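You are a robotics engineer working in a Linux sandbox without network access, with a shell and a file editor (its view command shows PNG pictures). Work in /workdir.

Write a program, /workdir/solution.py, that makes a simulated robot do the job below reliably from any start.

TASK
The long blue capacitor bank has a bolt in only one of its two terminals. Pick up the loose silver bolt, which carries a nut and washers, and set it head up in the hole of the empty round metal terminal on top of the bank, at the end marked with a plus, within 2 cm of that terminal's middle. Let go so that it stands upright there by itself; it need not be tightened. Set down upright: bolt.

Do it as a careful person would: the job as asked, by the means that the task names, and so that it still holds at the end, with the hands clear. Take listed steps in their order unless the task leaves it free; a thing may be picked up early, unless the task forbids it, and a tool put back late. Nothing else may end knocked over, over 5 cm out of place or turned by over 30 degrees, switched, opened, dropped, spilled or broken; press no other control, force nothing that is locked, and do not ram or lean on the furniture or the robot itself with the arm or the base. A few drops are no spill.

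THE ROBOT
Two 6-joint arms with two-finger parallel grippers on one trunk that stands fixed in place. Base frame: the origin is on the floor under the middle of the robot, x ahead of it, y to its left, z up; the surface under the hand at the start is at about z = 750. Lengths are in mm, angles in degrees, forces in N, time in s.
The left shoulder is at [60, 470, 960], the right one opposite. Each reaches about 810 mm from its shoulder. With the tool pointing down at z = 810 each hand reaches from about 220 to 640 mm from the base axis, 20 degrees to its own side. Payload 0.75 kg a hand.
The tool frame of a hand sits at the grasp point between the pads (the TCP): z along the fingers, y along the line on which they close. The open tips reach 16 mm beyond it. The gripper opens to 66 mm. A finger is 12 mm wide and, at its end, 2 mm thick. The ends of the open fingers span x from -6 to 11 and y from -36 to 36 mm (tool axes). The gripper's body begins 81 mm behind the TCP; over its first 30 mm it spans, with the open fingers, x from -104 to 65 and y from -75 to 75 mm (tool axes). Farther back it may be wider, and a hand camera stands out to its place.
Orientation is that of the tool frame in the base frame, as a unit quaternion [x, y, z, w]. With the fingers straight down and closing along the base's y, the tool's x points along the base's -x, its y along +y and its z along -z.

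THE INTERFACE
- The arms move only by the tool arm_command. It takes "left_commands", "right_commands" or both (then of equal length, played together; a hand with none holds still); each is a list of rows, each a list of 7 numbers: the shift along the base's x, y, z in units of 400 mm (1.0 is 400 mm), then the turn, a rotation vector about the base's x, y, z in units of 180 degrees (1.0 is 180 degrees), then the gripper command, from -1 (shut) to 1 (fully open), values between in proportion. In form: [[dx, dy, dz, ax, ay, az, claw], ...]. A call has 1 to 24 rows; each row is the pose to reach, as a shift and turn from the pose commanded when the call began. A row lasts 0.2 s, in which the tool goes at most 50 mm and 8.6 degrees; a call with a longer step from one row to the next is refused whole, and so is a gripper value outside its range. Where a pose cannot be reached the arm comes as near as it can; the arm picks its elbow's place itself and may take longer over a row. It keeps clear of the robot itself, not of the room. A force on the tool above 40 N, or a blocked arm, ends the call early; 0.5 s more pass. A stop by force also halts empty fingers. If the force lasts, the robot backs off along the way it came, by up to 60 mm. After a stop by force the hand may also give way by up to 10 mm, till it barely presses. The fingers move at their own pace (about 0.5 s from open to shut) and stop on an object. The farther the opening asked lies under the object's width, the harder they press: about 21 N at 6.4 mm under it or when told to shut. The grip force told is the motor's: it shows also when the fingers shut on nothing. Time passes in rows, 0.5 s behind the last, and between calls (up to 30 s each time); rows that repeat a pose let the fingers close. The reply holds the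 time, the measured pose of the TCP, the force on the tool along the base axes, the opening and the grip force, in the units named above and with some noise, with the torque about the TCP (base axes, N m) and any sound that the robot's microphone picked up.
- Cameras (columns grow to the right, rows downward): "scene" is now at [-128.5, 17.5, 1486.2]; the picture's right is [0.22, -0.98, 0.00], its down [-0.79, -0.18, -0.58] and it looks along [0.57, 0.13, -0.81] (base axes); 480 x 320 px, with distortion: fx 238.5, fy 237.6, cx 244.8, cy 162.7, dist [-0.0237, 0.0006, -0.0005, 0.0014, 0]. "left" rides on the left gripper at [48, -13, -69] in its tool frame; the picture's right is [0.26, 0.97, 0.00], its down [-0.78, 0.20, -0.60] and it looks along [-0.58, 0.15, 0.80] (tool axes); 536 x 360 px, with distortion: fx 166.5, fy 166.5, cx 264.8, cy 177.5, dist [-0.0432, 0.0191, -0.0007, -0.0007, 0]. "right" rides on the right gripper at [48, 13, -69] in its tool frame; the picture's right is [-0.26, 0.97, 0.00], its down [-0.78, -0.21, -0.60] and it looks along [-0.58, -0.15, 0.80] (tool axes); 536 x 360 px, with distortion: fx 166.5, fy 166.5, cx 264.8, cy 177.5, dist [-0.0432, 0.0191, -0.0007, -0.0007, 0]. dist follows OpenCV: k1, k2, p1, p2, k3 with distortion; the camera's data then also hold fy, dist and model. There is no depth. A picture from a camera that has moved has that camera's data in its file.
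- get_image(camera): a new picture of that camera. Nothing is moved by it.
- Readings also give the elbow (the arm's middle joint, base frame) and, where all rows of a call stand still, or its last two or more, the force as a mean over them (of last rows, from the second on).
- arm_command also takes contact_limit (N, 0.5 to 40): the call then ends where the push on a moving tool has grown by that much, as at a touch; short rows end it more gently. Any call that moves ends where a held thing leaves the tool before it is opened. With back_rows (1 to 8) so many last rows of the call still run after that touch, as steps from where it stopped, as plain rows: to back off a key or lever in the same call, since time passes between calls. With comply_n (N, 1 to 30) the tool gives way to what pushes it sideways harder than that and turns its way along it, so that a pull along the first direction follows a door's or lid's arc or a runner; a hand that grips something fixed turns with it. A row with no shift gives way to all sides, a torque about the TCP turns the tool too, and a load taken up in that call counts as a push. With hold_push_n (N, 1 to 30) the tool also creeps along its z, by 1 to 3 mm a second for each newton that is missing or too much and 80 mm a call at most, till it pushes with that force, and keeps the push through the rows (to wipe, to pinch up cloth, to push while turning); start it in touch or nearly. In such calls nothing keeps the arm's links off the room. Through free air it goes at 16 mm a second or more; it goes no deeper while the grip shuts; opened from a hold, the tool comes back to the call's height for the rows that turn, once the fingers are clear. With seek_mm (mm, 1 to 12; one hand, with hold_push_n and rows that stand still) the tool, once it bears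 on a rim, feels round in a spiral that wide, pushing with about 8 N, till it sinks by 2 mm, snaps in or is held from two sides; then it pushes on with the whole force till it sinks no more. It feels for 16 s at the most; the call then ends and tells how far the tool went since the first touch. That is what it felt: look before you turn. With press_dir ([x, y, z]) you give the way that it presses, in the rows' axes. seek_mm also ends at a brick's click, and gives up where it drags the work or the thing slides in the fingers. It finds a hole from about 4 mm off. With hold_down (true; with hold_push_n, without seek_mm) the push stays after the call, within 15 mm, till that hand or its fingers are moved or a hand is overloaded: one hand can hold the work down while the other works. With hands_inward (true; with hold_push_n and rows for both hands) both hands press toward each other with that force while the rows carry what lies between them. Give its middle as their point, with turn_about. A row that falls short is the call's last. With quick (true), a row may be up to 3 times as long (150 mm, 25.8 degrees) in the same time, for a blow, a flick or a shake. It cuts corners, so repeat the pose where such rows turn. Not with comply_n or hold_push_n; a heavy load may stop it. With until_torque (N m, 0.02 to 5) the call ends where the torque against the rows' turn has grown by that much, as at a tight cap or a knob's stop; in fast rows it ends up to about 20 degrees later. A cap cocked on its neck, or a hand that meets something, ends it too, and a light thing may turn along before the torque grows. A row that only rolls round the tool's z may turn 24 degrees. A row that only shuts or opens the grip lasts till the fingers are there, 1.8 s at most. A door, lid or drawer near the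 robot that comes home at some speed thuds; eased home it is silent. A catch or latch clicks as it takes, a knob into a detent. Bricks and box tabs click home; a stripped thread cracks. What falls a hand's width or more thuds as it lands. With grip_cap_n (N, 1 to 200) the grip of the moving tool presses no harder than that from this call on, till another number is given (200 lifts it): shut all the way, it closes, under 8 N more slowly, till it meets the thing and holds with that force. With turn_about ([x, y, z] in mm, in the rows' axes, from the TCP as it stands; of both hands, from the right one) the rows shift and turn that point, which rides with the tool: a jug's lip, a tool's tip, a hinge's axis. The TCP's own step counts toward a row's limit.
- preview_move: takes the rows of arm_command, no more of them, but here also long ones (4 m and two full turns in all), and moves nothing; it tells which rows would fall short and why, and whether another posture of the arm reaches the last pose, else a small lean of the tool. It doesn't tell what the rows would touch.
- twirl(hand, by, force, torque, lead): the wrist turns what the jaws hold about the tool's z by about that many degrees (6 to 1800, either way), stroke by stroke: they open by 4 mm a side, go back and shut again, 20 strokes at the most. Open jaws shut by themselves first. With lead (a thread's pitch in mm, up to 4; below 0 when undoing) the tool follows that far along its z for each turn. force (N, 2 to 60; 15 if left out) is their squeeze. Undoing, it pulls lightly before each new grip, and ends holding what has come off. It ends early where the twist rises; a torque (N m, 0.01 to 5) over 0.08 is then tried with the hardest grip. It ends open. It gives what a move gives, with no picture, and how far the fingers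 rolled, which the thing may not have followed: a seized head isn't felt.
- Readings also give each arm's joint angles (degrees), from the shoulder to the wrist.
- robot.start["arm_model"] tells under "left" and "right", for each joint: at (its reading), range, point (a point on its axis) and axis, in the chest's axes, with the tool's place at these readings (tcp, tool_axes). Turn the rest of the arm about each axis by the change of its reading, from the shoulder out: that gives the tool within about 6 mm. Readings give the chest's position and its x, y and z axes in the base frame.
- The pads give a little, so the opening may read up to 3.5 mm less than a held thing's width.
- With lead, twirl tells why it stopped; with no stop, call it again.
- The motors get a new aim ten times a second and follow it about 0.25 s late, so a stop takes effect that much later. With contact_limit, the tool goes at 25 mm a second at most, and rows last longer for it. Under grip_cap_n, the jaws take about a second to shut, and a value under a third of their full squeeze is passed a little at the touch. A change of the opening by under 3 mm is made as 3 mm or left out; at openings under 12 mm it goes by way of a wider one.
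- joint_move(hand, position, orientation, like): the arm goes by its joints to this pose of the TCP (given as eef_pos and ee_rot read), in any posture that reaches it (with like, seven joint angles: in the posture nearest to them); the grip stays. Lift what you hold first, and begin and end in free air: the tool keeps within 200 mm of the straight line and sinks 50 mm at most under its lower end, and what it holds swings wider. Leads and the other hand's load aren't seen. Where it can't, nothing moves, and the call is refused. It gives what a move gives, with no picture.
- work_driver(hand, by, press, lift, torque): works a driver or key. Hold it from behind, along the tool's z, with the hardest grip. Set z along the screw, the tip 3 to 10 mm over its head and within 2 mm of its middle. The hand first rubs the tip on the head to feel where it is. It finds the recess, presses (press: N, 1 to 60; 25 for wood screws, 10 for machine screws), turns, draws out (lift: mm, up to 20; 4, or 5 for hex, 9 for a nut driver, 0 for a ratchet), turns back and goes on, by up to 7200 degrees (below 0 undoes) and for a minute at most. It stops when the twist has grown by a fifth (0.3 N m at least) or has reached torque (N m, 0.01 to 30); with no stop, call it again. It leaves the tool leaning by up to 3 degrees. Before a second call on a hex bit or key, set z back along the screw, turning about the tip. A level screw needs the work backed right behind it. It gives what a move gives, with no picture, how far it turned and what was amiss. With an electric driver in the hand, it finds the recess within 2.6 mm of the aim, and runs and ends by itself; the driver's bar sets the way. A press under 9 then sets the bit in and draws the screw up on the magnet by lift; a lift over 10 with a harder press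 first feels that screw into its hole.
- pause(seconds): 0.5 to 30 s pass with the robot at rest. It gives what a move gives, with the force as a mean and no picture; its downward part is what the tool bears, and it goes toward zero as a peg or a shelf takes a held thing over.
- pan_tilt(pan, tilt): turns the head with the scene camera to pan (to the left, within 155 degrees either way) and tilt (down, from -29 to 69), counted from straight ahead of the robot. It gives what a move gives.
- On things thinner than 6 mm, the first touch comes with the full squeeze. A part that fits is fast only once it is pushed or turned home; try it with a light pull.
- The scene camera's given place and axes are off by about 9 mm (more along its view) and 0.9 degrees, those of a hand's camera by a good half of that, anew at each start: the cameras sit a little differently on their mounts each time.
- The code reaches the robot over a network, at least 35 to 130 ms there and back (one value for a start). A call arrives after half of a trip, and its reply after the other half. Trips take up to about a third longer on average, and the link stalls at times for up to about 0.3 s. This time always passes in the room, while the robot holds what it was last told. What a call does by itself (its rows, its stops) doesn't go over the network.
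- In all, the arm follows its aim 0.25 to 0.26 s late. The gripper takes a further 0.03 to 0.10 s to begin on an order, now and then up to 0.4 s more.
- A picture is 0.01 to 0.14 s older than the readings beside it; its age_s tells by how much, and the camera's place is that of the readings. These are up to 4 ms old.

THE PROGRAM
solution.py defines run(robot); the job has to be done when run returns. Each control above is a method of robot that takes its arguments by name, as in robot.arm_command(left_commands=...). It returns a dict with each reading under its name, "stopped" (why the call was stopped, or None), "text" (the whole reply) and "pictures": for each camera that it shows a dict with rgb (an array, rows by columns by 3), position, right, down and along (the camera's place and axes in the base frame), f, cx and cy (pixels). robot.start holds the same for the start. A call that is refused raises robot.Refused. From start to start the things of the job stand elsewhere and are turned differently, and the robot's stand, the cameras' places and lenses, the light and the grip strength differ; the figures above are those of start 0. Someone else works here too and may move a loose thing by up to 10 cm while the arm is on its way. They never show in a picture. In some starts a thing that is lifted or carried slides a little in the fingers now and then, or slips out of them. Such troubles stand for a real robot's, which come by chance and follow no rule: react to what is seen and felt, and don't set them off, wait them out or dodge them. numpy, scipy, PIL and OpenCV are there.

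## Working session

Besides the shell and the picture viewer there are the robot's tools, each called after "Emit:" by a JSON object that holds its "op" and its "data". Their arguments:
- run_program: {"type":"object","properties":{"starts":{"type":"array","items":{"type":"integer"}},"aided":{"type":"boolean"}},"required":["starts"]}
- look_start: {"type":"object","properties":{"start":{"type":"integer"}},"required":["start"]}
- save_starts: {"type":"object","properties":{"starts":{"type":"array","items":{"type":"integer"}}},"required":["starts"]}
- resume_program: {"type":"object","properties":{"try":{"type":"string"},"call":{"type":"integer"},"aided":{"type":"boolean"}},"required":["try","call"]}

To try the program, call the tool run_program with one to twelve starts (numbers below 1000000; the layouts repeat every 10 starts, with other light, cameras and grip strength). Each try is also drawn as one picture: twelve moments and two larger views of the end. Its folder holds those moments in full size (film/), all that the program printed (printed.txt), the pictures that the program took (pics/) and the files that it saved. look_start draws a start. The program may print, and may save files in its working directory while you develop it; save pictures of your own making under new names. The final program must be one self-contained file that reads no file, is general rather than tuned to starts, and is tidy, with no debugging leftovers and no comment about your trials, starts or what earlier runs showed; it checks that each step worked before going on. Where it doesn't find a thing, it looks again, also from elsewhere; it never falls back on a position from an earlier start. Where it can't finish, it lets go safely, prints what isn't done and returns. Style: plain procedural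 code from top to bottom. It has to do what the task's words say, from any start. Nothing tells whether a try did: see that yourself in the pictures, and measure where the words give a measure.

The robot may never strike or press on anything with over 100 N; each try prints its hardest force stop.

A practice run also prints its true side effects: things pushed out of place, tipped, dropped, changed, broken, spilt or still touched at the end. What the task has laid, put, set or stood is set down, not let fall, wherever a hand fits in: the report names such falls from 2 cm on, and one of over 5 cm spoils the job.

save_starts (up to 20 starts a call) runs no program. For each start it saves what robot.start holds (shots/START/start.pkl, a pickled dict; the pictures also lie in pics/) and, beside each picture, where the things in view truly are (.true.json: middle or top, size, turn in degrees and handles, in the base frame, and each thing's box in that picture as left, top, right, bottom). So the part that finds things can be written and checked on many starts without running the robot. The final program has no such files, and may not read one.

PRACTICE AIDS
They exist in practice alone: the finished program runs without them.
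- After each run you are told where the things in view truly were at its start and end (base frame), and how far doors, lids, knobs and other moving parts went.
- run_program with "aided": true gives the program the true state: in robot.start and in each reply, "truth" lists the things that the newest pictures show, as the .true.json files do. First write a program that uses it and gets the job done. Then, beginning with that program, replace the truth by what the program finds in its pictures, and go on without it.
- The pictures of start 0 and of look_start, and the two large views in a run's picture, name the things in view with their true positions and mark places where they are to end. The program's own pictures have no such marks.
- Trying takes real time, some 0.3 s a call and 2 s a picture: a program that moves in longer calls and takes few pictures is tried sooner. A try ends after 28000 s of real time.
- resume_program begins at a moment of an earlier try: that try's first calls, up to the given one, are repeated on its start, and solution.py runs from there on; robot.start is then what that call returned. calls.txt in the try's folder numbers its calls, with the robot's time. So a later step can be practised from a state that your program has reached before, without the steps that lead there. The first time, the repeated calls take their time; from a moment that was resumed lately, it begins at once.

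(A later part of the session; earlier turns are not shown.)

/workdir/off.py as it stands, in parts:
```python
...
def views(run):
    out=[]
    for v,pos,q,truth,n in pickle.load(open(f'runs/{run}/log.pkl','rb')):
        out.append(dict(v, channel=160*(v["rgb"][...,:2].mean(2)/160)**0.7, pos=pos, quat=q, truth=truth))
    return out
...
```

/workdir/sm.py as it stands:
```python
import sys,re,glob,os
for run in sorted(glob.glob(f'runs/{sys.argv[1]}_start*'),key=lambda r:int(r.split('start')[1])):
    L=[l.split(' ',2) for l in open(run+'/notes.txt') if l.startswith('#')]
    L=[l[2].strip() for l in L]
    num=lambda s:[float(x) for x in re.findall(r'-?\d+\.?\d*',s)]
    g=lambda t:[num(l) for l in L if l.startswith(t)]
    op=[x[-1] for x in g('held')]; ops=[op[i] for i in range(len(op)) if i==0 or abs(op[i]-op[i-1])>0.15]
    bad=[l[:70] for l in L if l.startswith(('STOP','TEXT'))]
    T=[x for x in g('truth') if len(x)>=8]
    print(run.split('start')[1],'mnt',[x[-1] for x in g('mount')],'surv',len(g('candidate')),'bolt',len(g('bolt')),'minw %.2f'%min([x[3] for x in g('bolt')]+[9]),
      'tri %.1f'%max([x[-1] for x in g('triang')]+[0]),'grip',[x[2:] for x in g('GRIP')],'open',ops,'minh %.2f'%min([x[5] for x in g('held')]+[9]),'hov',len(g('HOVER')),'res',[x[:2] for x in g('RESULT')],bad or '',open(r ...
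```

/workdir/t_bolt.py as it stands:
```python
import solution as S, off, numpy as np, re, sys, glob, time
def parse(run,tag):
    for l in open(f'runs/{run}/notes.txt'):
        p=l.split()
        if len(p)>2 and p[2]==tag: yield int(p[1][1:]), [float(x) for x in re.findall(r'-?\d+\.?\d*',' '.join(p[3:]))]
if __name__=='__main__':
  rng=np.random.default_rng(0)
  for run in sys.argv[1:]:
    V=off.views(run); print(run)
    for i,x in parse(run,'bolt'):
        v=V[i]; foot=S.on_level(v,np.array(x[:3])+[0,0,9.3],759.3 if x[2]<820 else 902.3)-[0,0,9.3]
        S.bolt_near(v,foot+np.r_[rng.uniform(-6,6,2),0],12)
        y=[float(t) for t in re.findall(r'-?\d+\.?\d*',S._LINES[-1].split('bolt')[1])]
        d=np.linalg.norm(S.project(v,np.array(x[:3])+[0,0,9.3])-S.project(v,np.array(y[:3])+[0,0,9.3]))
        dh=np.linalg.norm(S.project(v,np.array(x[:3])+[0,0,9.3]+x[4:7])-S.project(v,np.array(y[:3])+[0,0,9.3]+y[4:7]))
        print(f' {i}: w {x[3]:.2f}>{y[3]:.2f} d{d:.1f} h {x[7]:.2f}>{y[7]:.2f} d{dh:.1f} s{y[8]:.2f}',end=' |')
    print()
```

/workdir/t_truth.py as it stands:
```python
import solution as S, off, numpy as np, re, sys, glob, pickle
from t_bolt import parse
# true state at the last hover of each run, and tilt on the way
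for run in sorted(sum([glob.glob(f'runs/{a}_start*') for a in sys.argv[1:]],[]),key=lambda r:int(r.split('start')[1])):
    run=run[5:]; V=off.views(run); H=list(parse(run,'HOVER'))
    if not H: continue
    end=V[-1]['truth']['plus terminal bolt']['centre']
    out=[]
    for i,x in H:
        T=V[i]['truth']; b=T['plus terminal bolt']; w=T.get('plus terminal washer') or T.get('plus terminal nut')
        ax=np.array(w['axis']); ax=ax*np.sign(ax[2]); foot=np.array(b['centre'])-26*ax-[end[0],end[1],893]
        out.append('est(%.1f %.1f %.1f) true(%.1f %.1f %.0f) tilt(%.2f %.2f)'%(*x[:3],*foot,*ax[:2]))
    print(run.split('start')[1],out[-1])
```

Emit:
{"op": "run_program", "data": {"starts": [130,131,132,133,134,135,136,137,138,139], "aided": true}}

```text
start 130: the program ran to its end; ended at 92 s after 76 calls; force stops 0; side effects: none; picture: runs/059_start130/film.png
truly, at the start (base frame, mm): plus terminal bolt middle [248.0, 105.0, 776.0], turned -128.0 degrees; supercapacitor bank middle [335.0, 49.0, 821.0], turned -82.0 degrees; fan rotor middle [246.0, 428.0, 858.0], turned to -0.0 degrees (shut 0.0, open 360.0); hand fan middle [246.0, 428.0, 831.0], turned 51.0 degrees; load resistor middle [380.0, -430.0, 757.0], turned -78.0 degrees; test lamp middle [500.0, -450.0, 771.0], turned -98.0 degrees; glass fuse middle [470.0, -535.0, 753.0], turned -65.0 degrees; red tape marker middle [355.0, 369.0, 776.0], turned -91.0 degrees; spanner middle [270.0, -500.0, 754.0], turned -82.0 degrees; ceramic fuse middle [510.0, -547.0, 753.0], turned -105.0 degrees; adapter plus wire middle [352.0, 322.0, 759.0]; fan stand middle [246.0, 428.0, 763.0], turned 51.0 degrees; marker pen middle [370.0, -640.0, 759.0], turned 7.0 degrees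; power strip middle [427.0, 374.0, 766.0], turned -115.0 degrees; power adapter middle [486.0, 322.0, 791.0], turned -115.0 degrees; taped splice middle [374.0, 273.0, 755.0], turned -90.0 degrees
truly, at the end (base frame, mm): plus terminal bolt middle [313.0, 206.0, 919.0], turned -136.0 degrees; supercapacitor bank middle [335.0, 49.0, 821.0], turned -82.0 degrees; plus terminal nut middle [313.0, 206.0, 908.0], turned to 90.0 degrees (shut 0.0, open 7862.0); plus spring washer middle [313.0, 206.0, 904.0], slid to 0.3 (shut 0.0, open 28.0); plus terminal washer middle [313.0, 206.0, 901.0], slid to -0.2 (shut 0.0, open 27.0); fan rotor middle [246.0, 428.0, 858.0], turned to -0.0 degrees (shut 0.0, open 360.0); hand fan middle [246.0, 428.0, 831.0], turned 51.0 degrees; red tape marker middle [355.0, 369.0, 776.0], turned -91.0 degrees; power adapter middle [486.0, 322.0, 791.0], turned -115.0 degrees; adapter plus wire middle [369.0, 392.0, 779.0]; fan button middle [260.0, 417.0, 792.0], slid to -0.0 (shut 0.0, open 2.0); adapter plus wire middle [352.0, 322.0, 759.0]; power strip middle [427.0, 374.0, 766.0], turned -115.0 degrees; taped splice middle [374.0, 273.0, 755.0], turned -90.0 degrees; load resistor middle [380.0, -430.0, 757.0], turned -78.0 degrees; test lamp middle [500.0, -450.0, 771.0], turned -98.0 degrees
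truly, parts that move: fan rotor turns from 0 (shut) to 360 (open) degrees: -0 at the start, -0 to -0 on the way, -0 at the end; red alligator clip lever turns from 0 (shut) to 38 (open) degrees: -0 at the start, -0 to -0 on the way, -0 at the end; minus terminal washer slides from 0 (shut) to 43 (open) mm: -0 at the start, -0 to -0 on the way, -0 at the end; multimeter range dial turns from 0 (shut) to 180 (open) degrees: 54 at the start, 54 to 54 on the way, 54 at the end; plus terminal washer slides from 0 (shut) to 27 (open) mm: -0.2 at the start, -0.2 to -0.2 on the way, -0.2 at the end; fan button slides from 0 (shut) to 2 (open) mm: -0 at the start, -0 to -0 on the way, -0 at the end; pliers handle turns from 0 (shut) to 34 (open) degrees: 5 at the start, 5 to 5 on the way, 5 at the end; minus terminal nut turns from 0 (shut) to 12470 (open) degrees: 90 at the start, 90 to 90 on the way, 90 at the end
The bolt stands in the plus terminal.

start 131: the program ran to its end; ended at 73 s after 59 calls; force stops 0; side effects: none; picture: runs/059_start131/film.png
truly, at the start (base frame, mm): plus terminal bolt middle [302.0, -20.0, 776.0], turned -111.0 degrees; supercapacitor bank middle [385.0, 49.0, 821.0], turned -82.0 degrees; minus terminal bolt middle [409.0, -117.0, 919.0], turned -82.0 degrees; minus terminal nut middle [409.0, -117.0, 900.0], turned to 90.0 degrees (shut 0.0, open 12470.0); minus terminal washer middle [409.0, -117.0, 894.0], slid to -0.0 (shut 0.0, open 43.0); plus terminal washer middle [302.0, -20.0, 758.0], slid to -0.2 (shut 0.0, open 27.0); hand fan middle [296.0, 428.0, 831.0], turned 51.0 degrees; adapter plus wire middle [419.0, 392.0, 779.0]; red tape marker middle [405.0, 369.0, 776.0], turned -91.0 degrees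; power adapter middle [536.0, 322.0, 791.0], turned -115.0 degrees; power strip middle [477.0, 374.0, 766.0], turned -115.0 degrees; unmarked bare wire end middle [439.0, -46.0, 751.0], turned -90.0 degrees; pliers handle middle [317.0, -197.0, 756.0], turned to 5.0 degrees (shut 0.0, open 34.0); pliers middle [338.0, -199.0, 756.0], turned 81.0 degrees; adapter plus wire middle [402.0, 322.0, 759.0]; tub lid middle [438.0, 588.0, 774.0], turned -90.0 degrees
truly, at the end (base frame, mm): plus terminal bolt middle [363.0, 206.0, 919.0], turned -117.0 degrees; supercapacitor bank middle [385.0, 49.0, 821.0], turned -82.0 degrees; plus terminal nut middle [363.0, 206.0, 908.0], turned to 90.0 degrees (shut 0.0, open 7862.0); plus spring washer middle [363.0, 206.0, 904.0], slid to 0.3 (shut 0.0, open 28.0); plus terminal washer middle [363.0, 206.0, 901.0], slid to -0.2 (shut 0.0, open 27.0); fan rotor middle [296.0, 428.0, 858.0], turned to -0.0 degrees (shut 0.0, open 360.0); hand fan middle [296.0, 428.0, 831.0], turned 51.0 degrees; fan button middle [310.0, 417.0, 792.0], slid to -0.0 (shut 0.0, open 2.0); red tape marker middle [405.0, 369.0, 776.0], turned -91.0 degrees; adapter plus wire middle [419.0, 392.0, 779.0]; minus terminal bolt middle [409.0, -117.0, 919.0], turned -82.0 degrees; adapter plus wire middle [402.0, 322.0, 759.0]; power adapter middle [536.0, 322.0, 791.0], turned -115.0 degrees; power strip middle [477.0, 374.0, 766.0], turned -115.0 degrees; minus terminal nut middle [409.0, -117.0, 900.0], turned to 90.0 degrees (shut 0.0, open 12470.0); minus spring washer middle [409.0, -117.0, 896.0], slid to 0.3 (shut 0.0, open 44.0)
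truly, parts that move: minus terminal nut turns from 0 (shut) to 12470 (open) degrees: 90 at the start, 90 to 90 on the way, 90 at the end; minus terminal washer slides from 0 (shut) to 43 (open) mm: -0 at the start, -0 to -0 on the way, -0 at the end; plus terminal washer slides from 0 (shut) to 27 (open) mm: -0.2 at the start, -0.2 to -0.2 on the way, -0.2 at the end; pliers handle turns from 0 (shut) to 34 (open) degrees: 5 at the start, 5 to 5 on the way, 5 at the end; red alligator clip lever turns from 0 (shut) to 38 (open) degrees: -0 at the start, -0 to -0 on the way, -0 at the end; black alligator clip lever turns from 0 (shut) to 38 (open) degrees: -0 at the start, -0 to -0 on the way, -0 at the end; fan rotor turns from 0 (shut) to 360 (open) degrees: -0 at the start, -0 to -0 on the way, -0 at the end; fan button slides from 0 (shut) to 2 (open) mm: -0 at the start, -0 to -0 on the way, -0 at the end
The bolt stands in the plus terminal.

start 132: the program ran to its end; ended at 70 s after 53 calls; force stops 0; side effects: none; picture: runs/059_start132/film.png
truly, at the start (base frame, mm): plus terminal bolt middle [302.0, 42.0, 776.0], turned -154.0 degrees; supercapacitor bank middle [385.0, 49.0, 821.0], turned -82.0 degrees; minus terminal bolt middle [409.0, -117.0, 919.0], turned -82.0 degrees; minus terminal nut middle [409.0, -117.0, 900.0], turned to 90.0 degrees (shut 0.0, open 12470.0); minus terminal washer middle [409.0, -117.0, 894.0], slid to -0.0 (shut 0.0, open 43.0); fan rotor middle [296.0, 428.0, 858.0], turned to -0.0 degrees (shut 0.0, open 360.0); plus terminal nut middle [302.0, 42.0, 765.0], turned to 90.0 degrees (shut 0.0, open 7862.0); plus terminal washer middle [302.0, 42.0, 758.0], slid to -0.2 (shut 0.0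, open 27.0); hand fan middle [296.0, 428.0, 831.0], turned 51.0 degrees; fan button middle [310.0, 416.0, 792.0], slid to -0.0 (shut 0.0, open 2.0); adapter plus wire middle [419.0, 392.0, 779.0]; red tape marker middle [405.0, 368.0, 776.0], turned -91.0 degrees; power adapter middle [536.0, 322.0, 791.0], turned -115.0 degrees; pliers handle middle [317.0, -197.0, 756.0], turned to 5.0 degrees (shut 0.0, open 34.0); adapter plus wire middle [402.0, 322.0, 759.0]; power strip middle [477.0, 374.0, 766.0], turned -115.0 degrees
truly, at the end (base frame, mm): plus terminal bolt middle [363.0, 206.0, 919.0], turned -163.0 degrees; supercapacitor bank middle [385.0, 49.0, 821.0], turned -82.0 degrees; plus terminal nut middle [363.0, 206.0, 908.0], turned to 90.0 degrees (shut 0.0, open 7862.0); plus spring washer middle [363.0, 206.0, 904.0], slid to 0.3 (shut 0.0, open 28.0); plus terminal washer middle [363.0, 206.0, 901.0], slid to -0.2 (shut 0.0, open 27.0); fan rotor middle [296.0, 428.0, 858.0], turned to -0.0 degrees (shut 0.0, open 360.0); hand fan middle [296.0, 428.0, 831.0], turned 51.0 degrees; fan button middle [310.0, 416.0, 792.0], slid to -0.0 (shut 0.0, open 2.0); red tape marker middle [405.0, 368.0, 776.0], turned -91.0 degrees; adapter plus wire middle [419.0, 392.0, 779.0]; minus terminal bolt middle [409.0, -117.0, 919.0], turned -82.0 degrees; adapter plus wire middle [402.0, 322.0, 759.0]; power adapter middle [536.0, 322.0, 791.0], turned -115.0 degrees; power strip middle [477.0, 374.0, 766.0], turned -115.0 degrees; minus terminal nut middle [409.0, -117.0, 900.0], turned to 90.0 degrees (shut 0.0, open 12470.0); fan stand middle [297.0, 427.0, 763.0], turned 51.0 degrees
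truly, parts that move: minus terminal nut turns from 0 (shut) to 12470 (open) degrees: 90 at the start, 90 to 90 on the way, 90 at the end; minus terminal washer slides from 0 (shut) to 43 (open) mm: -0 at the start, -0 to -0 on the way, -0 at the end; fan rotor turns from 0 (shut) to 360 (open) degrees: -0 at the start, -0 to -0 on the way, -0 at the end; plus terminal nut turns from 0 (shut) to 7862 (open) degrees: 90 at the start, 90 to 90 on the way, 90 at the end; plus terminal washer slides from 0 (shut) to 27 (open) mm: -0.2 at the start, -0.2 to -0.2 on the way, -0.2 at the end; fan button slides from 0 (shut) to 2 (open) mm: -0 at the start, -0 to -0 on the way, -0 at the end; pliers handle turns from 0 (shut) to 34 (open) degrees: 5 at the start, 5 to 5 on the way, 5 at the end; red alligator clip lever turns from 0 (shut) to 38 (open) degrees: -0 at the start, -0 to -0 on the way, -0 at the end
The bolt stands in the plus terminal.

start 133: the program ran to its end; ended at 73 s after 58 calls; force stops 0; side effects: none; picture: runs/059_start133/film.png
truly, at the start (base frame, mm): plus terminal bolt middle [304.0, 30.0, 776.0], turned 174.0 degrees; supercapacitor bank middle [385.0, 99.0, 821.0], turned -82.0 degrees; minus terminal bolt middle [409.0, -67.0, 919.0], turned -82.0 degrees; minus terminal nut middle [409.0, -67.0, 900.0], turned to 90.0 degrees (shut 0.0, open 12470.0); minus terminal washer middle [409.0, -67.0, 894.0], slid to -0.0 (shut 0.0, open 43.0); plus terminal nut middle [304.0, 30.0, 765.0], turned to 90.0 degrees (shut 0.0, open 7862.0); plus terminal washer middle [304.0, 30.0, 758.0], slid to -0.2 (shut 0.0, open 27.0); pliers handle middle [317.0, -147.0, 756.0], turned to 5.0 degrees (shut 0.0, open 34.0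); pliers middle [338.0, -149.0, 756.0], turned 81.0 degrees; black banana plug middle [551.0, -18.0, 783.0], turned -97.0 degrees; red banana plug middle [554.0, 1.0, 783.0], turned -97.0 degrees; black meter lead middle [516.0, 72.0, 762.0]; black alligator clip middle [409.0, -207.0, 756.0], turned 138.0 degrees; black alligator clip lever middle [402.0, -210.0, 756.0], turned to -0.0 degrees (shut 0.0, open 38.0); red meter lead middle [518.0, 93.0, 764.0]; hand fan middle [296.0, 478.0, 831.0], turned 51.0 degrees
truly, at the end (base frame, mm): plus terminal bolt middle [363.0, 256.0, 919.0], turned 168.0 degrees; supercapacitor bank middle [385.0, 99.0, 821.0], turned -82.0 degrees; plus terminal nut middle [363.0, 256.0, 908.0], turned to 90.0 degrees (shut 0.0, open 7862.0); plus spring washer middle [363.0, 256.0, 904.0], slid to 0.3 (shut 0.0, open 28.0); plus terminal washer middle [363.0, 256.0, 901.0], slid to -0.2 (shut 0.0, open 27.0); fan rotor middle [296.0, 478.0, 858.0], turned to -0.0 degrees (shut 0.0, open 360.0); hand fan middle [296.0, 478.0, 831.0], turned 51.0 degrees; red tape marker middle [405.0, 419.0, 776.0], turned -91.0 degrees; fan button middle [310.0, 467.0, 792.0], slid to -0.0 (shut 0.0, open 2.0); adapter plus wire middle [419.0, 442.0, 779.0]; adapter plus wire middle [402.0, 372.0, 759.0]; power adapter middle [536.0, 372.0, 791.0], turned -115.0 degrees; load resistor middle [430.0, -380.0, 757.0], turned -78.0 degrees; power strip middle [477.0, 424.0, 766.0], turned -115.0 degrees; spanner middle [320.0, -450.0, 754.0], turned -82.0 degrees; fan stand middle [296.0, 478.0, 763.0], turned 51.0 degrees
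truly, parts that move: minus terminal nut turns from 0 (shut) to 12470 (open) degrees: 90 at the start, 90 to 90 on the way, 90 at the end; minus terminal washer slides from 0 (shut) to 43 (open) mm: -0 at the start, -0 to -0 on the way, -0 at the end; plus terminal nut turns from 0 (shut) to 7862 (open) degrees: 90 at the start, 90 to 90 on the way, 90 at the end; plus terminal washer slides from 0 (shut) to 27 (open) mm: -0.2 at the start, -0.2 to -0.2 on the way, -0.2 at the end; pliers handle turns from 0 (shut) to 34 (open) degrees: 5 at the start, 5 to 5 on the way, 5 at the end; black alligator clip lever turns from 0 (shut) to 38 (open) degrees: -0 at the start, -0 to -0 on the way, -0 at the end; red alligator clip lever turns from 0 (shut) to 38 (open) degrees: -0 at the start, -0 to -0 on the way, -0 at the end; multimeter range dial turns from 0 (shut) to 180 (open) degrees: 54 at the start, 54 to 54 on the way, 54 at the end
The bolt stands in the plus terminal.

start 134: the program ran to its end; ended at 96 s after 77 calls; force stops 0; side effects: none; picture: runs/059_start134/film.png
truly, at the start (base frame, mm): plus terminal bolt middle [237.0, -12.0, 776.0], turned -114.0 degrees; supercapacitor bank middle [335.0, 49.0, 821.0], turned -82.0 degrees; minus terminal bolt middle [359.0, -117.0, 919.0], turned -82.0 degrees; minus terminal washer middle [359.0, -117.0, 894.0], slid to -0.0 (shut 0.0, open 43.0); fan rotor middle [246.0, 428.0, 858.0], turned to -0.0 degrees (shut 0.0, open 360.0); plus terminal washer middle [237.0, -12.0, 758.0], slid to -0.2 (shut 0.0, open 27.0); hand fan middle [246.0, 428.0, 831.0], turned 51.0 degrees; red tape marker middle [355.0, 368.0, 776.0], turned -91.0 degrees; power adapter middle [486.0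, 322.0, 791.0], turned -115.0 degrees; adapter plus wire middle [369.0, 392.0, 779.0]; adapter minus wire middle [430.0, 66.0, 752.0]; adapter plus wire middle [352.0, 322.0, 759.0]; taped splice middle [374.0, 272.0, 755.0], turned -90.0 degrees; red meter lead middle [468.0, 43.0, 764.0]; black meter lead middle [466.0, 22.0, 762.0]; red-flagged bare wire end middle [391.0, 422.0, 779.0], turned -90.0 degrees
truly, at the end (base frame, mm): plus terminal bolt middle [313.0, 206.0, 919.0], turned -121.0 degrees; supercapacitor bank middle [335.0, 49.0, 821.0], turned -82.0 degrees; plus terminal nut middle [313.0, 206.0, 908.0], turned to 90.0 degrees (shut 0.0, open 7862.0); plus spring washer middle [313.0, 206.0, 904.0], slid to 0.3 (shut 0.0, open 28.0); plus terminal washer middle [313.0, 206.0, 901.0], slid to -0.2 (shut 0.0, open 27.0); fan rotor middle [246.0, 428.0, 858.0], turned to -0.0 degrees (shut 0.0, open 360.0); hand fan middle [246.0, 428.0, 831.0], turned 51.0 degrees; power adapter middle [486.0, 322.0, 791.0], turned -115.0 degrees; red tape marker middle [355.0, 368.0, 776.0], turned -91.0 degrees; adapter plus wire middle [369.0, 392.0, 779.0]; fan button middle [260.0, 416.0, 792.0], slid to -0.0 (shut 0.0, open 2.0); adapter plus wire middle [352.0, 322.0, 759.0]; minus terminal bolt middle [359.0, -117.0, 919.0], turned -82.0 degrees; power strip middle [427.0, 374.0, 766.0], turned -115.0 degrees; taped splice middle [374.0, 272.0, 755.0], turned -90.0 degrees; minus terminal nut middle [359.0, -117.0, 900.0], turned to 90.0 degrees (shut 0.0, open 12470.0)
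truly, parts that move: minus terminal washer slides from 0 (shut) to 43 (open) mm: -0 at the start, -0 to -0 on the way, -0 at the end; fan rotor turns from 0 (shut) to 360 (open) degrees: -0 at the start, -0 to -0 on the way, -0 at the end; plus terminal washer slides from 0 (shut) to 27 (open) mm: -0.2 at the start, -0.2 to -0.2 on the way, -0.2 at the end; red alligator clip lever turns from 0 (shut) to 38 (open) degrees: -0 at the start, -0 to -0 on the way, -0 at the end; pliers handle turns from 0 (shut) to 34 (open) degrees: 5 at the start, 5 to 5 on the way, 5 at the end; plus terminal nut turns from 0 (shut) to 7862 (open) degrees: 90 at the start, 90 to 90 on the way, 90 at the end; plus spring washer slides from 0 (shut) to 28 (open) mm: 0.3 at the start, 0.3 to 0.3 on the way, 0.3 at the end; minus terminal nut turns from 0 (shut) to 12470 (open) degrees: 90 at the start, 90 to 90 on the way, 90 at the end
The bolt stands in the plus terminal.

start 135: the program ran to its end; ended at 74 s after 58 calls; force stops 0; side effects: none; picture: runs/059_start135/film.png
truly, at the start (base frame, mm): plus terminal bolt middle [340.0, -26.0, 776.0], turned 77.0 degrees; supercapacitor bank middle [435.0, 49.0, 821.0], turned -82.0 degrees; minus terminal bolt middle [459.0, -117.0, 919.0], turned -82.0 degrees; minus terminal nut middle [459.0, -117.0, 900.0], turned to 90.0 degrees (shut 0.0, open 12470.0); minus terminal washer middle [459.0, -117.0, 894.0], slid to -0.0 (shut 0.0, open 43.0); plus terminal nut middle [340.0, -26.0, 765.0], turned to 90.0 degrees (shut 0.0, open 7862.0); plus terminal washer middle [340.0, -26.0, 758.0], slid to -0.2 (shut 0.0, open 27.0); pliers handle middle [367.0, -197.0, 756.0], turned to 5.0 degrees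 (shut 0.0, open 34.0); pliers middle [388.0, -199.0, 756.0], turned 81.0 degrees; hand fan middle [346.0, 428.0, 831.0], turned 51.0 degrees; fan button middle [360.0, 416.0, 792.0], slid to -0.0 (shut 0.0, open 2.0); black alligator clip lever middle [452.0, -260.0, 756.0], turned to -0.0 degrees (shut 0.0, open 38.0); black alligator clip middle [459.0, -257.0, 756.0], turned 138.0 degrees; adapter plus wire middle [452.0, 322.0, 759.0]; red tape marker middle [455.0, 368.0, 776.0], turned -91.0 degrees; adapter minus wire middle [530.0, 66.0, 752.0]
truly, at the end (base frame, mm): plus terminal bolt middle [413.0, 206.0, 919.0], turned 68.0 degrees; supercapacitor bank middle [435.0, 49.0, 821.0], turned -82.0 degrees; plus terminal nut middle [413.0, 206.0, 908.0], turned to 90.0 degrees (shut 0.0, open 7862.0); plus spring washer middle [413.0, 206.0, 904.0], slid to 0.3 (shut 0.0, open 28.0); plus terminal washer middle [413.0, 206.0, 901.0], slid to -0.2 (shut 0.0, open 27.0); fan rotor middle [346.0, 428.0, 858.0], turned to -0.0 degrees (shut 0.0, open 360.0); hand fan middle [346.0, 428.0, 831.0], turned 51.0 degrees; fan button middle [360.0, 416.0, 792.0], slid to -0.0 (shut 0.0, open 2.0); red tape marker middle [455.0, 368.0, 776.0], turned -91.0 degrees; adapter plus wire middle [469.0, 392.0, 779.0]; minus terminal bolt middle [459.0, -117.0, 919.0], turned -82.0 degrees; adapter plus wire middle [452.0, 322.0, 759.0]; fan stand middle [347.0, 427.0, 763.0], turned 51.0 degrees; minus terminal nut middle [459.0, -117.0, 900.0], turned to 90.0 degrees (shut 0.0, open 12470.0); taped splice middle [474.0, 272.0, 755.0], turned -90.0 degrees; minus terminal washer middle [459.0, -117.0, 894.0], slid to -0.0 (shut 0.0, open 43.0)
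truly, parts that move: minus terminal nut turns from 0 (shut) to 12470 (open) degrees: 90 at the start, 90 to 90 on the way, 90 at the end; minus terminal washer slides from 0 (shut) to 43 (open) mm: -0 at the start, -0 to -0 on the way, -0 at the end; plus terminal nut turns from 0 (shut) to 7862 (open) degrees: 90 at the start, 90 to 90 on the way, 90 at the end; plus terminal washer slides from 0 (shut) to 27 (open) mm: -0.2 at the start, -0.2 to -0.2 on the way, -0.2 at the end; pliers handle turns from 0 (shut) to 34 (open) degrees: 5 at the start, 5 to 5 on the way, 5 at the end; fan button slides from 0 (shut) to 2 (open) mm: -0 at the start, -0 to -0 on the way, -0 at the end; black alligator clip lever turns from 0 (shut) to 38 (open) degrees: -0 at the start, -0 to -0 on the way, -0 at the end; red alligator clip lever turns from 0 (shut) to 38 (open) degrees: -0 at the start, -0 to -0 on the way, -0 at the end
The bolt stands in the plus terminal.

start 136: the program ran to its end; ended at 96 s after 77 calls; force stops 0; side effects: none; picture: runs/059_start136/film.png
truly, at the start (base frame, mm): plus terminal bolt middle [237.0, -31.0, 776.0], turned 100.0 degrees; supercapacitor bank middle [335.0, 49.0, 821.0], turned -82.0 degrees; minus terminal bolt middle [359.0, -117.0, 919.0], turned -82.0 degrees; minus terminal nut middle [359.0, -117.0, 900.0], turned to 90.0 degrees (shut 0.0, open 12470.0); minus terminal washer middle [359.0, -117.0, 894.0], slid to -0.0 (shut 0.0, open 43.0); plus terminal washer middle [237.0, -31.0, 758.0], slid to -0.2 (shut 0.0, open 27.0); fan rotor middle [246.0, 428.0, 858.0], turned to -0.0 degrees (shut 0.0, open 360.0); unmarked bare wire end middle [389.0, -46.0, 751.0], turned -90.0 degrees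; power adapter middle [486.0, 322.0, 791.0], turned -115.0 degrees; pliers handle middle [267.0, -197.0, 756.0], turned to 5.0 degrees (shut 0.0, open 34.0); pliers middle [288.0, -199.0, 756.0], turned 81.0 degrees; hand fan middle [246.0, 428.0, 831.0], turned 51.0 degrees; adapter plus wire middle [369.0, 392.0, 779.0]; red-flagged bare wire end middle [391.0, 422.0, 779.0], turned -90.0 degrees; black banana plug middle [501.0, -68.0, 783.0], turned -97.0 degrees; red banana plug middle [504.0, -49.0, 783.0], turned -97.0 degrees
truly, at the end (base frame, mm): plus terminal bolt middle [313.0, 206.0, 919.0], turned 92.0 degrees; supercapacitor bank middle [335.0, 49.0, 821.0], turned -82.0 degrees; plus terminal nut middle [313.0, 206.0, 908.0], turned to 90.0 degrees (shut 0.0, open 7862.0); plus spring washer middle [313.0, 206.0, 904.0], slid to 0.3 (shut 0.0, open 28.0); plus terminal washer middle [313.0, 206.0, 901.0], slid to -0.2 (shut 0.0, open 27.0); fan rotor middle [246.0, 428.0, 858.0], turned to -0.0 degrees (shut 0.0, open 360.0); hand fan middle [246.0, 428.0, 831.0], turned 51.0 degrees; power adapter middle [486.0, 322.0, 791.0], turned -115.0 degrees; red tape marker middle [355.0, 369.0, 776.0], turned -91.0 degrees; adapter plus wire middle [369.0, 392.0, 779.0]; fan button middle [260.0, 417.0, 792.0], slid to -0.0 (shut 0.0, open 2.0); minus terminal bolt middle [359.0, -117.0, 919.0], turned -82.0 degrees; adapter plus wire middle [352.0, 322.0, 759.0]; power strip middle [427.0, 374.0, 766.0], turned -115.0 degrees; taped splice middle [374.0, 273.0, 755.0], turned -90.0 degrees; minus terminal nut middle [359.0, -117.0, 900.0], turned to 90.0 degrees (shut 0.0, open 12470.0)
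truly, parts that move: minus terminal nut turns from 0 (shut) to 12470 (open) degrees: 90 at the start, 90 to 90 on the way, 90 at the end; minus terminal washer slides from 0 (shut) to 43 (open) mm: -0 at the start, -0 to -0 on the way, -0 at the end; plus terminal washer slides from 0 (shut) to 27 (open) mm: -0.2 at the start, -0.2 to -0.2 on the way, -0.2 at the end; fan rotor turns from 0 (shut) to 360 (open) degrees: -0 at the start, -0 to -0 on the way, -0 at the end; pliers handle turns from 0 (shut) to 34 (open) degrees: 5 at the start, 5 to 5 on the way, 5 at the end; red alligator clip lever turns from 0 (shut) to 38 (open) degrees: -0 at the start, -0 to -0 on the way, -0 at the end; red probe-end clip lever turns from 0 (shut) to 38 (open) degrees: 3.4 at the start, 3.4 to 3.4 on the way, 3.4 at the end; plus terminal nut turns from 0 (shut) to 7862 (open) degrees: 90 at the start, 90 to 90 on the way, 90 at the end
The bolt stands in the plus terminal.

start 137: the program ran to its end; ended at 85 s after 70 calls; force stops 0; side effects: none; picture: runs/059_start137/film.png
truly, at the start (base frame, mm): plus terminal bolt middle [236.0, 2.0, 776.0], turned -88.0 degrees; supercapacitor bank middle [335.0, 49.0, 821.0], turned -82.0 degrees; minus terminal bolt middle [359.0, -117.0, 919.0], turned -82.0 degrees; minus terminal nut middle [359.0, -117.0, 900.0], turned to 90.0 degrees (shut 0.0, open 12470.0); minus spring washer middle [359.0, -117.0, 896.0], slid to 0.3 (shut 0.0, open 44.0); minus terminal washer middle [359.0, -117.0, 894.0], slid to -0.0 (shut 0.0, open 43.0); plus terminal nut middle [236.0, 2.0, 765.0], turned to 90.0 degrees (shut 0.0, open 7862.0); plus terminal washer middle [236.0, 2.0, 758.0], slid to -0.2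 (shut 0.0, open 27.0); pliers handle middle [267.0, -197.0, 756.0], turned to 5.0 degrees (shut 0.0, open 34.0); pliers middle [288.0, -199.0, 756.0], turned 81.0 degrees; fan rotor middle [246.0, 428.0, 858.0], turned to -0.0 degrees (shut 0.0, open 360.0); black banana plug middle [501.0, -68.0, 783.0], turned -97.0 degrees; red banana plug middle [504.0, -49.0, 783.0], turned -97.0 degrees; black meter lead middle [466.0, 22.0, 762.0]; adapter minus wire middle [430.0, 66.0, 752.0]; red meter lead middle [468.0, 43.0, 764.0]
truly, at the end (base frame, mm): plus terminal bolt middle [313.0, 206.0, 919.0], turned -95.0 degrees; supercapacitor bank middle [335.0, 49.0, 821.0], turned -82.0 degrees; plus terminal nut middle [313.0, 206.0, 908.0], turned to 90.0 degrees (shut 0.0, open 7862.0); plus spring washer middle [313.0, 206.0, 904.0], slid to 0.3 (shut 0.0, open 28.0); plus terminal washer middle [313.0, 206.0, 901.0], slid to -0.2 (shut 0.0, open 27.0); fan rotor middle [246.0, 428.0, 858.0], turned to -0.0 degrees (shut 0.0, open 360.0); hand fan middle [246.0, 428.0, 831.0], turned 51.0 degrees; red tape marker middle [355.0, 368.0, 776.0], turned -91.0 degrees; adapter plus wire middle [369.0, 392.0, 779.0]; power adapter middle [486.0, 322.0, 791.0], turned -115.0 degrees; fan button middle [260.0, 416.0, 792.0], slid to -0.0 (shut 0.0, open 2.0); minus terminal bolt middle [359.0, -117.0, 919.0], turned -82.0 degrees; adapter plus wire middle [352.0, 322.0, 759.0]; power strip middle [427.0, 374.0, 766.0], turned -115.0 degrees; minus terminal nut middle [359.0, -117.0, 900.0], turned to 90.0 degrees (shut 0.0, open 12470.0); minus terminal washer middle [359.0, -117.0, 894.0], slid to -0.0 (shut 0.0, open 43.0)
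truly, parts that move: minus terminal nut turns from 0 (shut) to 12470 (open) degrees: 90 at the start, 90 to 90 on the way, 90 at the end; minus spring washer slides from 0 (shut) to 44 (open) mm: 0.3 at the start, 0.3 to 0.3 on the way, 0.3 at the end; minus terminal washer slides from 0 (shut) to 43 (open) mm: -0 at the start, -0 to -0 on the way, -0 at the end; plus terminal nut turns from 0 (shut) to 7862 (open) degrees: 90 at the start, 90 to 90 on the way, 90 at the end; plus terminal washer slides from 0 (shut) to 27 (open) mm: -0.2 at the start, -0.2 to -0.2 on the way, -0.2 at the end; pliers handle turns from 0 (shut) to 34 (open) degrees: 5 at the start, 5 to 5 on the way, 5 at the end; fan rotor turns from 0 (shut) to 360 (open) degrees: -0 at the start, -0 to -0 on the way, -0 at the end; black alligator clip lever turns from 0 (shut) to 38 (open) degrees: -0 at the start, -0 to -0 on the way, -0 at the end
The bolt stands in the plus terminal.

start 138: the program ran to its end; ended at 85 s after 64 calls; force stops 0; side effects: none; picture: runs/059_start138/film.png
truly, at the start (base frame, mm): plus terminal bolt middle [302.0, -24.0, 776.0], turned 162.0 degrees; supercapacitor bank middle [385.0, 49.0, 821.0], turned -82.0 degrees; minus terminal bolt middle [409.0, -117.0, 919.0], turned -82.0 degrees; minus terminal nut middle [409.0, -117.0, 900.0], turned to 90.0 degrees (shut 0.0, open 12470.0); minus spring washer middle [409.0, -117.0, 896.0], slid to 0.3 (shut 0.0, open 44.0); minus terminal washer middle [409.0, -117.0, 894.0], slid to -0.0 (shut 0.0, open 43.0); plus terminal nut middle [302.0, -24.0, 765.0], turned to 90.0 degrees (shut 0.0, open 7862.0); plus terminal washer middle [302.0, -24.0, 758.0], slid to -0.2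 (shut 0.0, open 27.0); fan rotor middle [296.0, 428.0, 858.0], turned to -0.0 degrees (shut 0.0, open 360.0); pliers handle middle [317.0, -197.0, 756.0], turned to 5.0 degrees (shut 0.0, open 34.0); pliers middle [338.0, -199.0, 756.0], turned 81.0 degrees; hand fan middle [296.0, 428.0, 831.0], turned 51.0 degrees; adapter minus wire middle [480.0, 66.0, 752.0]; black meter lead middle [516.0, 22.0, 762.0]; black banana plug middle [551.0, -68.0, 783.0], turned -97.0 degrees; red banana plug middle [554.0, -49.0, 783.0], turned -97.0 degrees
truly, at the end (base frame, mm): plus terminal bolt middle [363.0, 206.0, 919.0], turned 152.0 degrees; supercapacitor bank middle [385.0, 49.0, 821.0], turned -82.0 degrees; plus terminal nut middle [363.0, 206.0, 908.0], turned to 90.0 degrees (shut 0.0, open 7862.0); plus spring washer middle [363.0, 206.0, 904.0], slid to 0.3 (shut 0.0, open 28.0); plus terminal washer middle [363.0, 206.0, 901.0], slid to -0.2 (shut 0.0, open 27.0); fan rotor middle [296.0, 428.0, 858.0], turned to -0.0 degrees (shut 0.0, open 360.0); hand fan middle [296.0, 428.0, 831.0], turned 51.0 degrees; fan button middle [310.0, 417.0, 792.0], slid to -0.0 (shut 0.0, open 2.0); red tape marker middle [405.0, 369.0, 776.0], turned -91.0 degrees; adapter plus wire middle [419.0, 392.0, 779.0]; adapter plus wire middle [402.0, 322.0, 759.0]; minus terminal bolt middle [409.0, -117.0, 919.0], turned -82.0 degrees; power adapter middle [536.0, 322.0, 791.0], turned -115.0 degrees; taped splice middle [424.0, 273.0, 755.0], turned -90.0 degrees; power strip middle [477.0, 374.0, 766.0], turned -115.0 degrees; minus terminal nut middle [409.0, -117.0, 900.0], turned to 90.0 degrees (shut 0.0, open 12470.0)
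truly, parts that move: minus terminal nut turns from 0 (shut) to 12470 (open) degrees: 90 at the start, 90 to 90 on the way, 90 at the end; minus spring washer slides from 0 (shut) to 44 (open) mm: 0.3 at the start, 0.3 to 0.3 on the way, 0.3 at the end; minus terminal washer slides from 0 (shut) to 43 (open) mm: -0 at the start, -0 to -0 on the way, -0 at the end; plus terminal nut turns from 0 (shut) to 7862 (open) degrees: 90 at the start, 90 to 90 on the way, 90 at the end; plus terminal washer slides from 0 (shut) to 27 (open) mm: -0.2 at the start, -0.2 to -0.2 on the way, -0.2 at the end; fan rotor turns from 0 (shut) to 360 (open) degrees: -0 at the start, -0 to -0 on the way, -0 at the end; pliers handle turns from 0 (shut) to 34 (open) degrees: 5 at the start, 5 to 5 on the way, 5 at the end; red alligator clip lever turns from 0 (shut) to 38 (open) degrees: -0 at the start, -0 to -0 on the way, -0 at the end
The bolt stands in the plus terminal.

start 139: the program ran to its end; ended at 76 s after 58 calls; force stops 0; side effects: none; picture: runs/059_start139/film.png
truly, at the start (base frame, mm): plus terminal bolt middle [250.0, 110.0, 776.0], turned 82.0 degrees; supercapacitor bank middle [335.0, 99.0, 821.0], turned -82.0 degrees; minus terminal bolt middle [359.0, -67.0, 919.0], turned -82.0 degrees; minus terminal nut middle [359.0, -67.0, 900.0], turned to 90.0 degrees (shut 0.0, open 12470.0); minus terminal washer middle [359.0, -67.0, 894.0], slid to -0.0 (shut 0.0, open 43.0); plus terminal nut middle [250.0, 110.0, 765.0], turned to 90.0 degrees (shut 0.0, open 7862.0); plus terminal washer middle [250.0, 110.0, 758.0], slid to -0.2 (shut 0.0, open 27.0); hand fan middle [246.0, 478.0, 831.0], turned 51.0 degrees; pliers handle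 middle [267.0, -147.0, 756.0], turned to 5.0 degrees (shut 0.0, open 34.0); pliers middle [288.0, -149.0, 756.0], turned 81.0 degrees; black banana plug middle [501.0, -18.0, 783.0], turned -97.0 degrees; red banana plug middle [504.0, 1.0, 783.0], turned -97.0 degrees; black meter lead middle [466.0, 72.0, 762.0]; adapter minus wire middle [430.0, 116.0, 752.0]; red meter lead middle [468.0, 93.0, 764.0]; black alligator clip middle [359.0, -207.0, 756.0], turned 138.0 degrees
truly, at the end (base frame, mm): plus terminal bolt middle [313.0, 256.0, 919.0], turned 78.0 degrees; supercapacitor bank middle [335.0, 99.0, 821.0], turned -82.0 degrees; plus terminal nut middle [313.0, 256.0, 908.0], turned to 90.0 degrees (shut 0.0, open 7862.0); plus spring washer middle [313.0, 256.0, 904.0], slid to 0.3 (shut 0.0, open 28.0); plus terminal washer middle [313.0, 256.0, 901.0], slid to -0.2 (shut 0.0, open 27.0); fan rotor middle [246.0, 478.0, 858.0], turned to -0.0 degrees (shut 0.0, open 360.0); power adapter middle [486.0, 372.0, 791.0], turned -115.0 degrees; hand fan middle [246.0, 478.0, 831.0], turned 51.0 degrees; red tape marker middle [355.0, 419.0, 776.0], turned -91.0 degrees; adapter plus wire middle [369.0, 442.0, 779.0]; adapter plus wire middle [352.0, 372.0, 759.0]; taped splice middle [374.0, 323.0, 755.0], turned -90.0 degrees; fan button middle [260.0, 467.0, 792.0], slid to -0.0 (shut 0.0, open 2.0); adapter cord middle [488.0, 288.0, 771.0]; power strip middle [427.0, 424.0, 766.0], turned -115.0 degrees; load resistor middle [380.0, -380.0, 757.0], turned -78.0 degrees
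truly, parts that move: minus terminal nut turns from 0 (shut) to 12470 (open) degrees: 90 at the start, 90 to 90 on the way, 90 at the end; minus terminal washer slides from 0 (shut) to 43 (open) mm: -0 at the start, -0 to -0 on the way, -0 at the end; plus terminal nut turns from 0 (shut) to 7862 (open) degrees: 90 at the start, 90 to 90 on the way, 90 at the end; plus terminal washer slides from 0 (shut) to 27 (open) mm: -0.2 at the start, -0.2 to -0.2 on the way, -0.2 at the end; pliers handle turns from 0 (shut) to 34 (open) degrees: 5 at the start, 5 to 5 on the way, 5 at the end; multimeter range dial turns from 0 (shut) to 180 (open) degrees: 54 at the start, 54 to 54 on the way, 54 at the end; red alligator clip lever turns from 0 (shut) to 38 (open) degrees: -0 at the start, -0 to -0 on the way, -0 at the end; fan rotor turns from 0 (shut) to 360 (open) degrees: -0 at the start, -0 to -0 on the way, -0 at the end
The bolt stands in the plus terminal.
```

```bash
cd /workdir && python sm.py 059; python t_truth.py 059 | tee /tmp/tt.txt; python - <<'EOF'
import re,numpy as np
A=np.array([[float(x) for x in re.findall(r'-?\d+\.?\d*',l)] for l in open('/tmp/tt.txt')])
d=A[:,4:7]-A[:,1:4]; print(d.mean(0),d.std(0),A[:,7:].mean(0))
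EOF
```

```text
130 mnt [1.0] surv 1 bolt 7 minw 0.82 tri 2.2 grip [[1.4, -0.659, 2.6]] open [14.6] minh 0.72 hov 5 res [[0.015, -0.023]]  The bolt sta
131 mnt [1.0] surv 1 bolt 7 minw 0.78 tri 1.7 grip [[0.888, -0.956, 3.5]] open [14.5] minh 0.75 hov 2 res [[0.557, 0.285]]  The bolt sta
132 mnt [1.0] surv 1 bolt 7 minw 0.90 tri 5.1 grip [[-0.079, 0.997, 3.6]] open [14.9] minh 0.68 hov 1 res [[0.747, 0.231]]  The bolt sta
133 mnt [1.0] surv 1 bolt 7 minw 0.78 tri 2.1 grip [[0.229, -1.9, 2.0]] open [13.9] minh 0.72 hov 2 res [[0.743, 0.281]]  The bolt sta
134 mnt [1.0] surv 1 bolt 7 minw 0.95 tri 1.0 grip [[1.8, -0.499, 2.1]] open [13.8, 14.1, 13.8] minh 0.63 hov 5 res [[0.558, 0.046]]  The bolt sta
135 mnt [1.0] surv 1 bolt 7 minw 0.72 tri 1.9 grip [[-0.694, 0.286, 1.3]] open [13.9, 13.6] minh 0.73 hov 2 res [[0.616, 0.008]]  The bolt sta
136 mnt [1.0] surv 1 bolt 7 minw 0.93 tri 0.8 grip [[0.137, -0.373, 2.3]] open [14.1] minh 0.67 hov 5 res [[0.636, 0.09]]  The bolt sta
137 mnt [0.993] surv 1 bolt 7 minw 0.90 tri 1.2 grip [[1.5, -0.316, 3.3]] open [14.3] minh 0.72 hov 4 res [[0.51, -0.026]]  The bolt sta
138 mnt [1.0] surv 1 bolt 7 minw 0.72 tri 1.0 grip [[2.4, 0.973, 2.5]] open [14.4] minh 0.67 hov 3 res [[0.369, 0.282]]  The bolt sta
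139 mnt [1.0] surv 1 bolt 7 minw 0.75 tri 1.5 grip [[0.976, -1.1, 2.9]] open [14.3] minh 0.75 hov 2 res [[0.205, 0.083]]  The bolt sta
130 est(0.4 -0.5 5.1) true(0.0 -0.5 5) tilt(0.00 0.02)
131 est(0.7 0.1 5.2) true(-0.5 0.0 6) tilt(-0.02 0.00)
132 est(-0.4 -0.3 6.0) true(-0.2 0.3 6) tilt(-0.03 -0.01)
133 est(-0.5 -0.2 7.9) true(-0.2 0.3 6) tilt(-0.03 -0.01)
134 est(-1.2 0.1 6.1) true(-0.7 0.0 4) tilt(-0.01 0.00)
135 est(0.8 0.1 7.5) true(-0.7 0.0 8) tilt(-0.01 0.00)
136 est(-0.9 -0.7 4.8) true(0.3 0.0 2) tilt(-0.01 0.00)
137 est(-0.5 0.8 5.7) true(-0.5 1.0 5) tilt(-0.02 0.00)
138 est(0.2 0.9 5.8) true(-0.5 1.0 5) tilt(-0.02 0.00)
139 est(0.1 0.7 5.9) true(-0.5 1.0 6) tilt(-0.02 0.00)
[-0.22  0.21 -0.7 ] [0.77691698 0.2879236  1.14017543] [-0.017  0.   ]
```

```bash
cd /workdir && cat > t_hov.py <<'EOF'
import solution as S, off, numpy as np, re, sys, glob
from t_bolt import parse
for run in sorted(sum([glob.glob(f'runs/{a}_start*') for a in sys.argv[1:]],[])):
    run=run[5:]; V=off.views(run); H=list(parse(run,'HOVER')); Tr=dict(parse(run,'triangulate'))
    if not H: continue
    end=V[-1]['truth']['plus terminal bolt']['centre']; out=[]
    for i,x in H:
        T=V[i]['truth']; b=T['plus terminal bolt']; w=T.get('plus terminal washer') or T.get('plus terminal nut')
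        ax=np.array(w['axis']); ax=ax*np.sign(ax[2]); foot=np.array(b['centre'])-26*ax-[end[0],end[1],893]
        t=Tr[max(k for k in Tr if k<i)]
        out.append('(%.1f %.1f %.1f|%.0f z%.1f)'%(*x[:3],foot[2],t[2]))
    print(run[9:],' '.join(out))
EOF
python t_hov.py 059 053 046 047 048; grep -E "terminal|triang" runs/059_start136/notes.txt | tail -28 | cut -c1-90
```

```text
10 (-0.1 0.2 7.1|7 z891.1)
11 (0.5 -0.2 6.9|7 z892.2)
12 (-0.5 -0.6 6.4|5 z893.6)
13 (-1.0 0.7 6.2|6 z895.3) (2.3 1.3 9.1|9 z895.3) (-0.2 0.4 7.5|7 z895.3)
14 (0.1 0.7 6.5|5 z892.8)
15 (-0.2 0.3 7.1|8 z891.8)
16 (0.5 -0.6 7.1|5 z892.5)
17 (-1.1 1.5 6.1|5 z892.1) (0.8 1.8 4.3|4 z892.1) (0.9 1.0 9.3|8 z892.1) (0.8 -0.3 6.9|6 z892.1)
18 (0.4 0.9 7.4|6 z893.1) (0.2 -0.4 6.7|6 z893.1)
19 (0.1 0.6 5.5|6 z893.0)
8 (-0.3 0.3 6.4|7 z893.5)
20 (-1.1 -1.9 6.6|7 z890.5) (-1.2 0.3 7.4|8 z890.5) (-0.4 -0.4 6.7|7 z890.5)
22 (-1.1 0.5 6.1|5 z894.8) (-0.1 0.7 8.5|8 z894.8)
23 (-1.0 1.3 7.5|7 z895.7) (-1.4 2.4 6.7|6 z895.7) (0.7 0.2 5.2|5 z895.7)
25 (-0.1 0.2 7.0|8 z892.5)
27 (-0.7 0.8 6.1|8 z894.3) (1.0 0.5 5.3|7 z894.3) (0.8 -0.4 7.1|9 z894.3)
30 (0.1 -1.0 7.1|8 z891.5) (0.2 0.9 7.7|8 z891.2)
32 (0.4 0.4 5.9|5 z895.3)
33 (0.3 -0.0 7.2|7 z896.7)
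37 (0.2 -0.0 6.8|7 z893.3)
100 (0.6 0.1 8.2|9 z892.1)
104 (-1.5 -0.8 7.0|6 z891.6) (-0.9 1.8 5.9|4 z891.4) (0.2 0.3 7.7|6 z891.4)
130 (0.3 0.8 5.8|6 z891.1) (0.9 0.4 6.4|6 z890.8) (-1.0 0.4 6.0|6 z890.6) (-0.4 -1.6 5.7|6 z890.5) (0.4 -0.5 5.1|5 z890.4)
131 (0.4 -0.7 7.3|8 z893.7) (0.7 0.1 5.2|6 z893.5)
132 (-0.4 -0.3 6.0|6 z895.3)
133 (0.8 0.9 6.3|5 z895.6) (-0.5 -0.2 7.9|6 z895.6)
134 (-1.0 1.2 5.3|3 z891.8) (-0.9 -1.6 7.3|5 z891.8) (-0.1 0.7 2.6|1 z891.7) (1.5 2.1 5.5|3 z891.6) (-1.2 0.1 6.1|4 z891.4)
135 (-1.3 -0.3 4.9|6 z893.3) (0.8 0.1 7.5|8 z893.0)
136 (-1.0 1.0 5.3|4 z892.5) (-0.0 0.9 6.4|4 z892.0) (0.4 0.9 8.7|6 z891.8) (-2.5 0.5 7.7|5 z891.6) (-0.9 -0.7 4.8|2 z891.5)
137 (-0.8 1.5 7.2|7 z893.1) (0.3 1.6 5.5|5 z893.1) (1.3 -0.3 5.7|5 z893.0) (-0.5 0.8 5.7|5 z893.2)
138 (-0.4 1.7 6.3|6 z893.4) (0.5 1.7 6.7|6 z893.2) (0.2 0.9 5.8|5 z893.1)
139 (0.9 -0.3 6.1|6 z893.5) (0.1 0.7 5.9|6 z893.5)
#36 v11 terminal [314.8 205.0 894.6] 1.0 0.917
#36 v11 triangulate [314.8 205.0 894.6] [-0.833 1.0 1.7] 0.000
#38 v12 terminal [314.8 205.3 893.9] 1.0 1.0
#38 v12 triangulate [314.4 205.1 893.9] [-0.921 1.2 1.8] 0.134
#40 v13 terminal [315.0 205.4 892.8] 0.958 1.0
#40 v13 triangulate [314.8 205.2 893.5] [-0.940 1.2 1.7] 0.212
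#42 v14 terminal [316.1 206.0 891.0] 1.0 1.0
#42 v14 triangulate [315.4 205.3 892.2] [-1.2 1.3 1.4] 0.422
#44 v15 terminal [315.6 205.4 890.8] 1.0 0.917
#44 v15 triangulate [315.1 205.3 892.0] [-1.2 1.3 1.4] 0.455
#46 v16 terminal [314.8 205.6 893.6] 0.604 0.917
#46 v16 triangulate [315.5 205.8 892.5] [-1.0 1.1 1.5] 0.553
#50 v18 terminal [316.0 205.8 891.0] 1.0 1.0
#50 v18 triangulate [315.6 205.8 892.3] [-1.0 1.1 1.5] 0.539
#52 v19 terminal [315.8 205.9 891.2] 0.812 1.0
#52 v19 triangulate [315.4 205.8 892.0] [-1.0 1.1 1.5] 0.537
#56 v21 terminal [315.9 205.9 890.9] 1.0 1.0
#56 v21 triangulate [315.5 205.8 891.9] [-1.0 1.1 1.5] 0.543
#58 v22 terminal [315.9 205.8 891.1] 0.708 0.833
#58 v22 triangulate [315.6 205.7 891.8] [-1.1 1.1 1.5] 0.546
#62 v24 terminal [316.1 206.0 891.1] 1.0 1.0
#62 v24 triangulate [315.7 205.8 891.7] [-1.1 1.2 1.4] 0.558
#64 v25 terminal [316.1 205.7 890.9] 0.771 1.0
#64 v25 triangulate [315.7 205.7 891.6] [-1.1 1.2 1.4] 0.561
#68 v27 terminal [316.1 205.8 890.6] 1.0 1.0
#68 v27 triangulate [315.7 205.7 891.5] [-1.1 1.1 1.4] 0.567
#70 v28 terminal [316.0 205.7 891.1] 0.729 1.0
#70 v28 triangulate [315.8 205.6 891.5] [-1.1 1.1 1.4] 0.576
```

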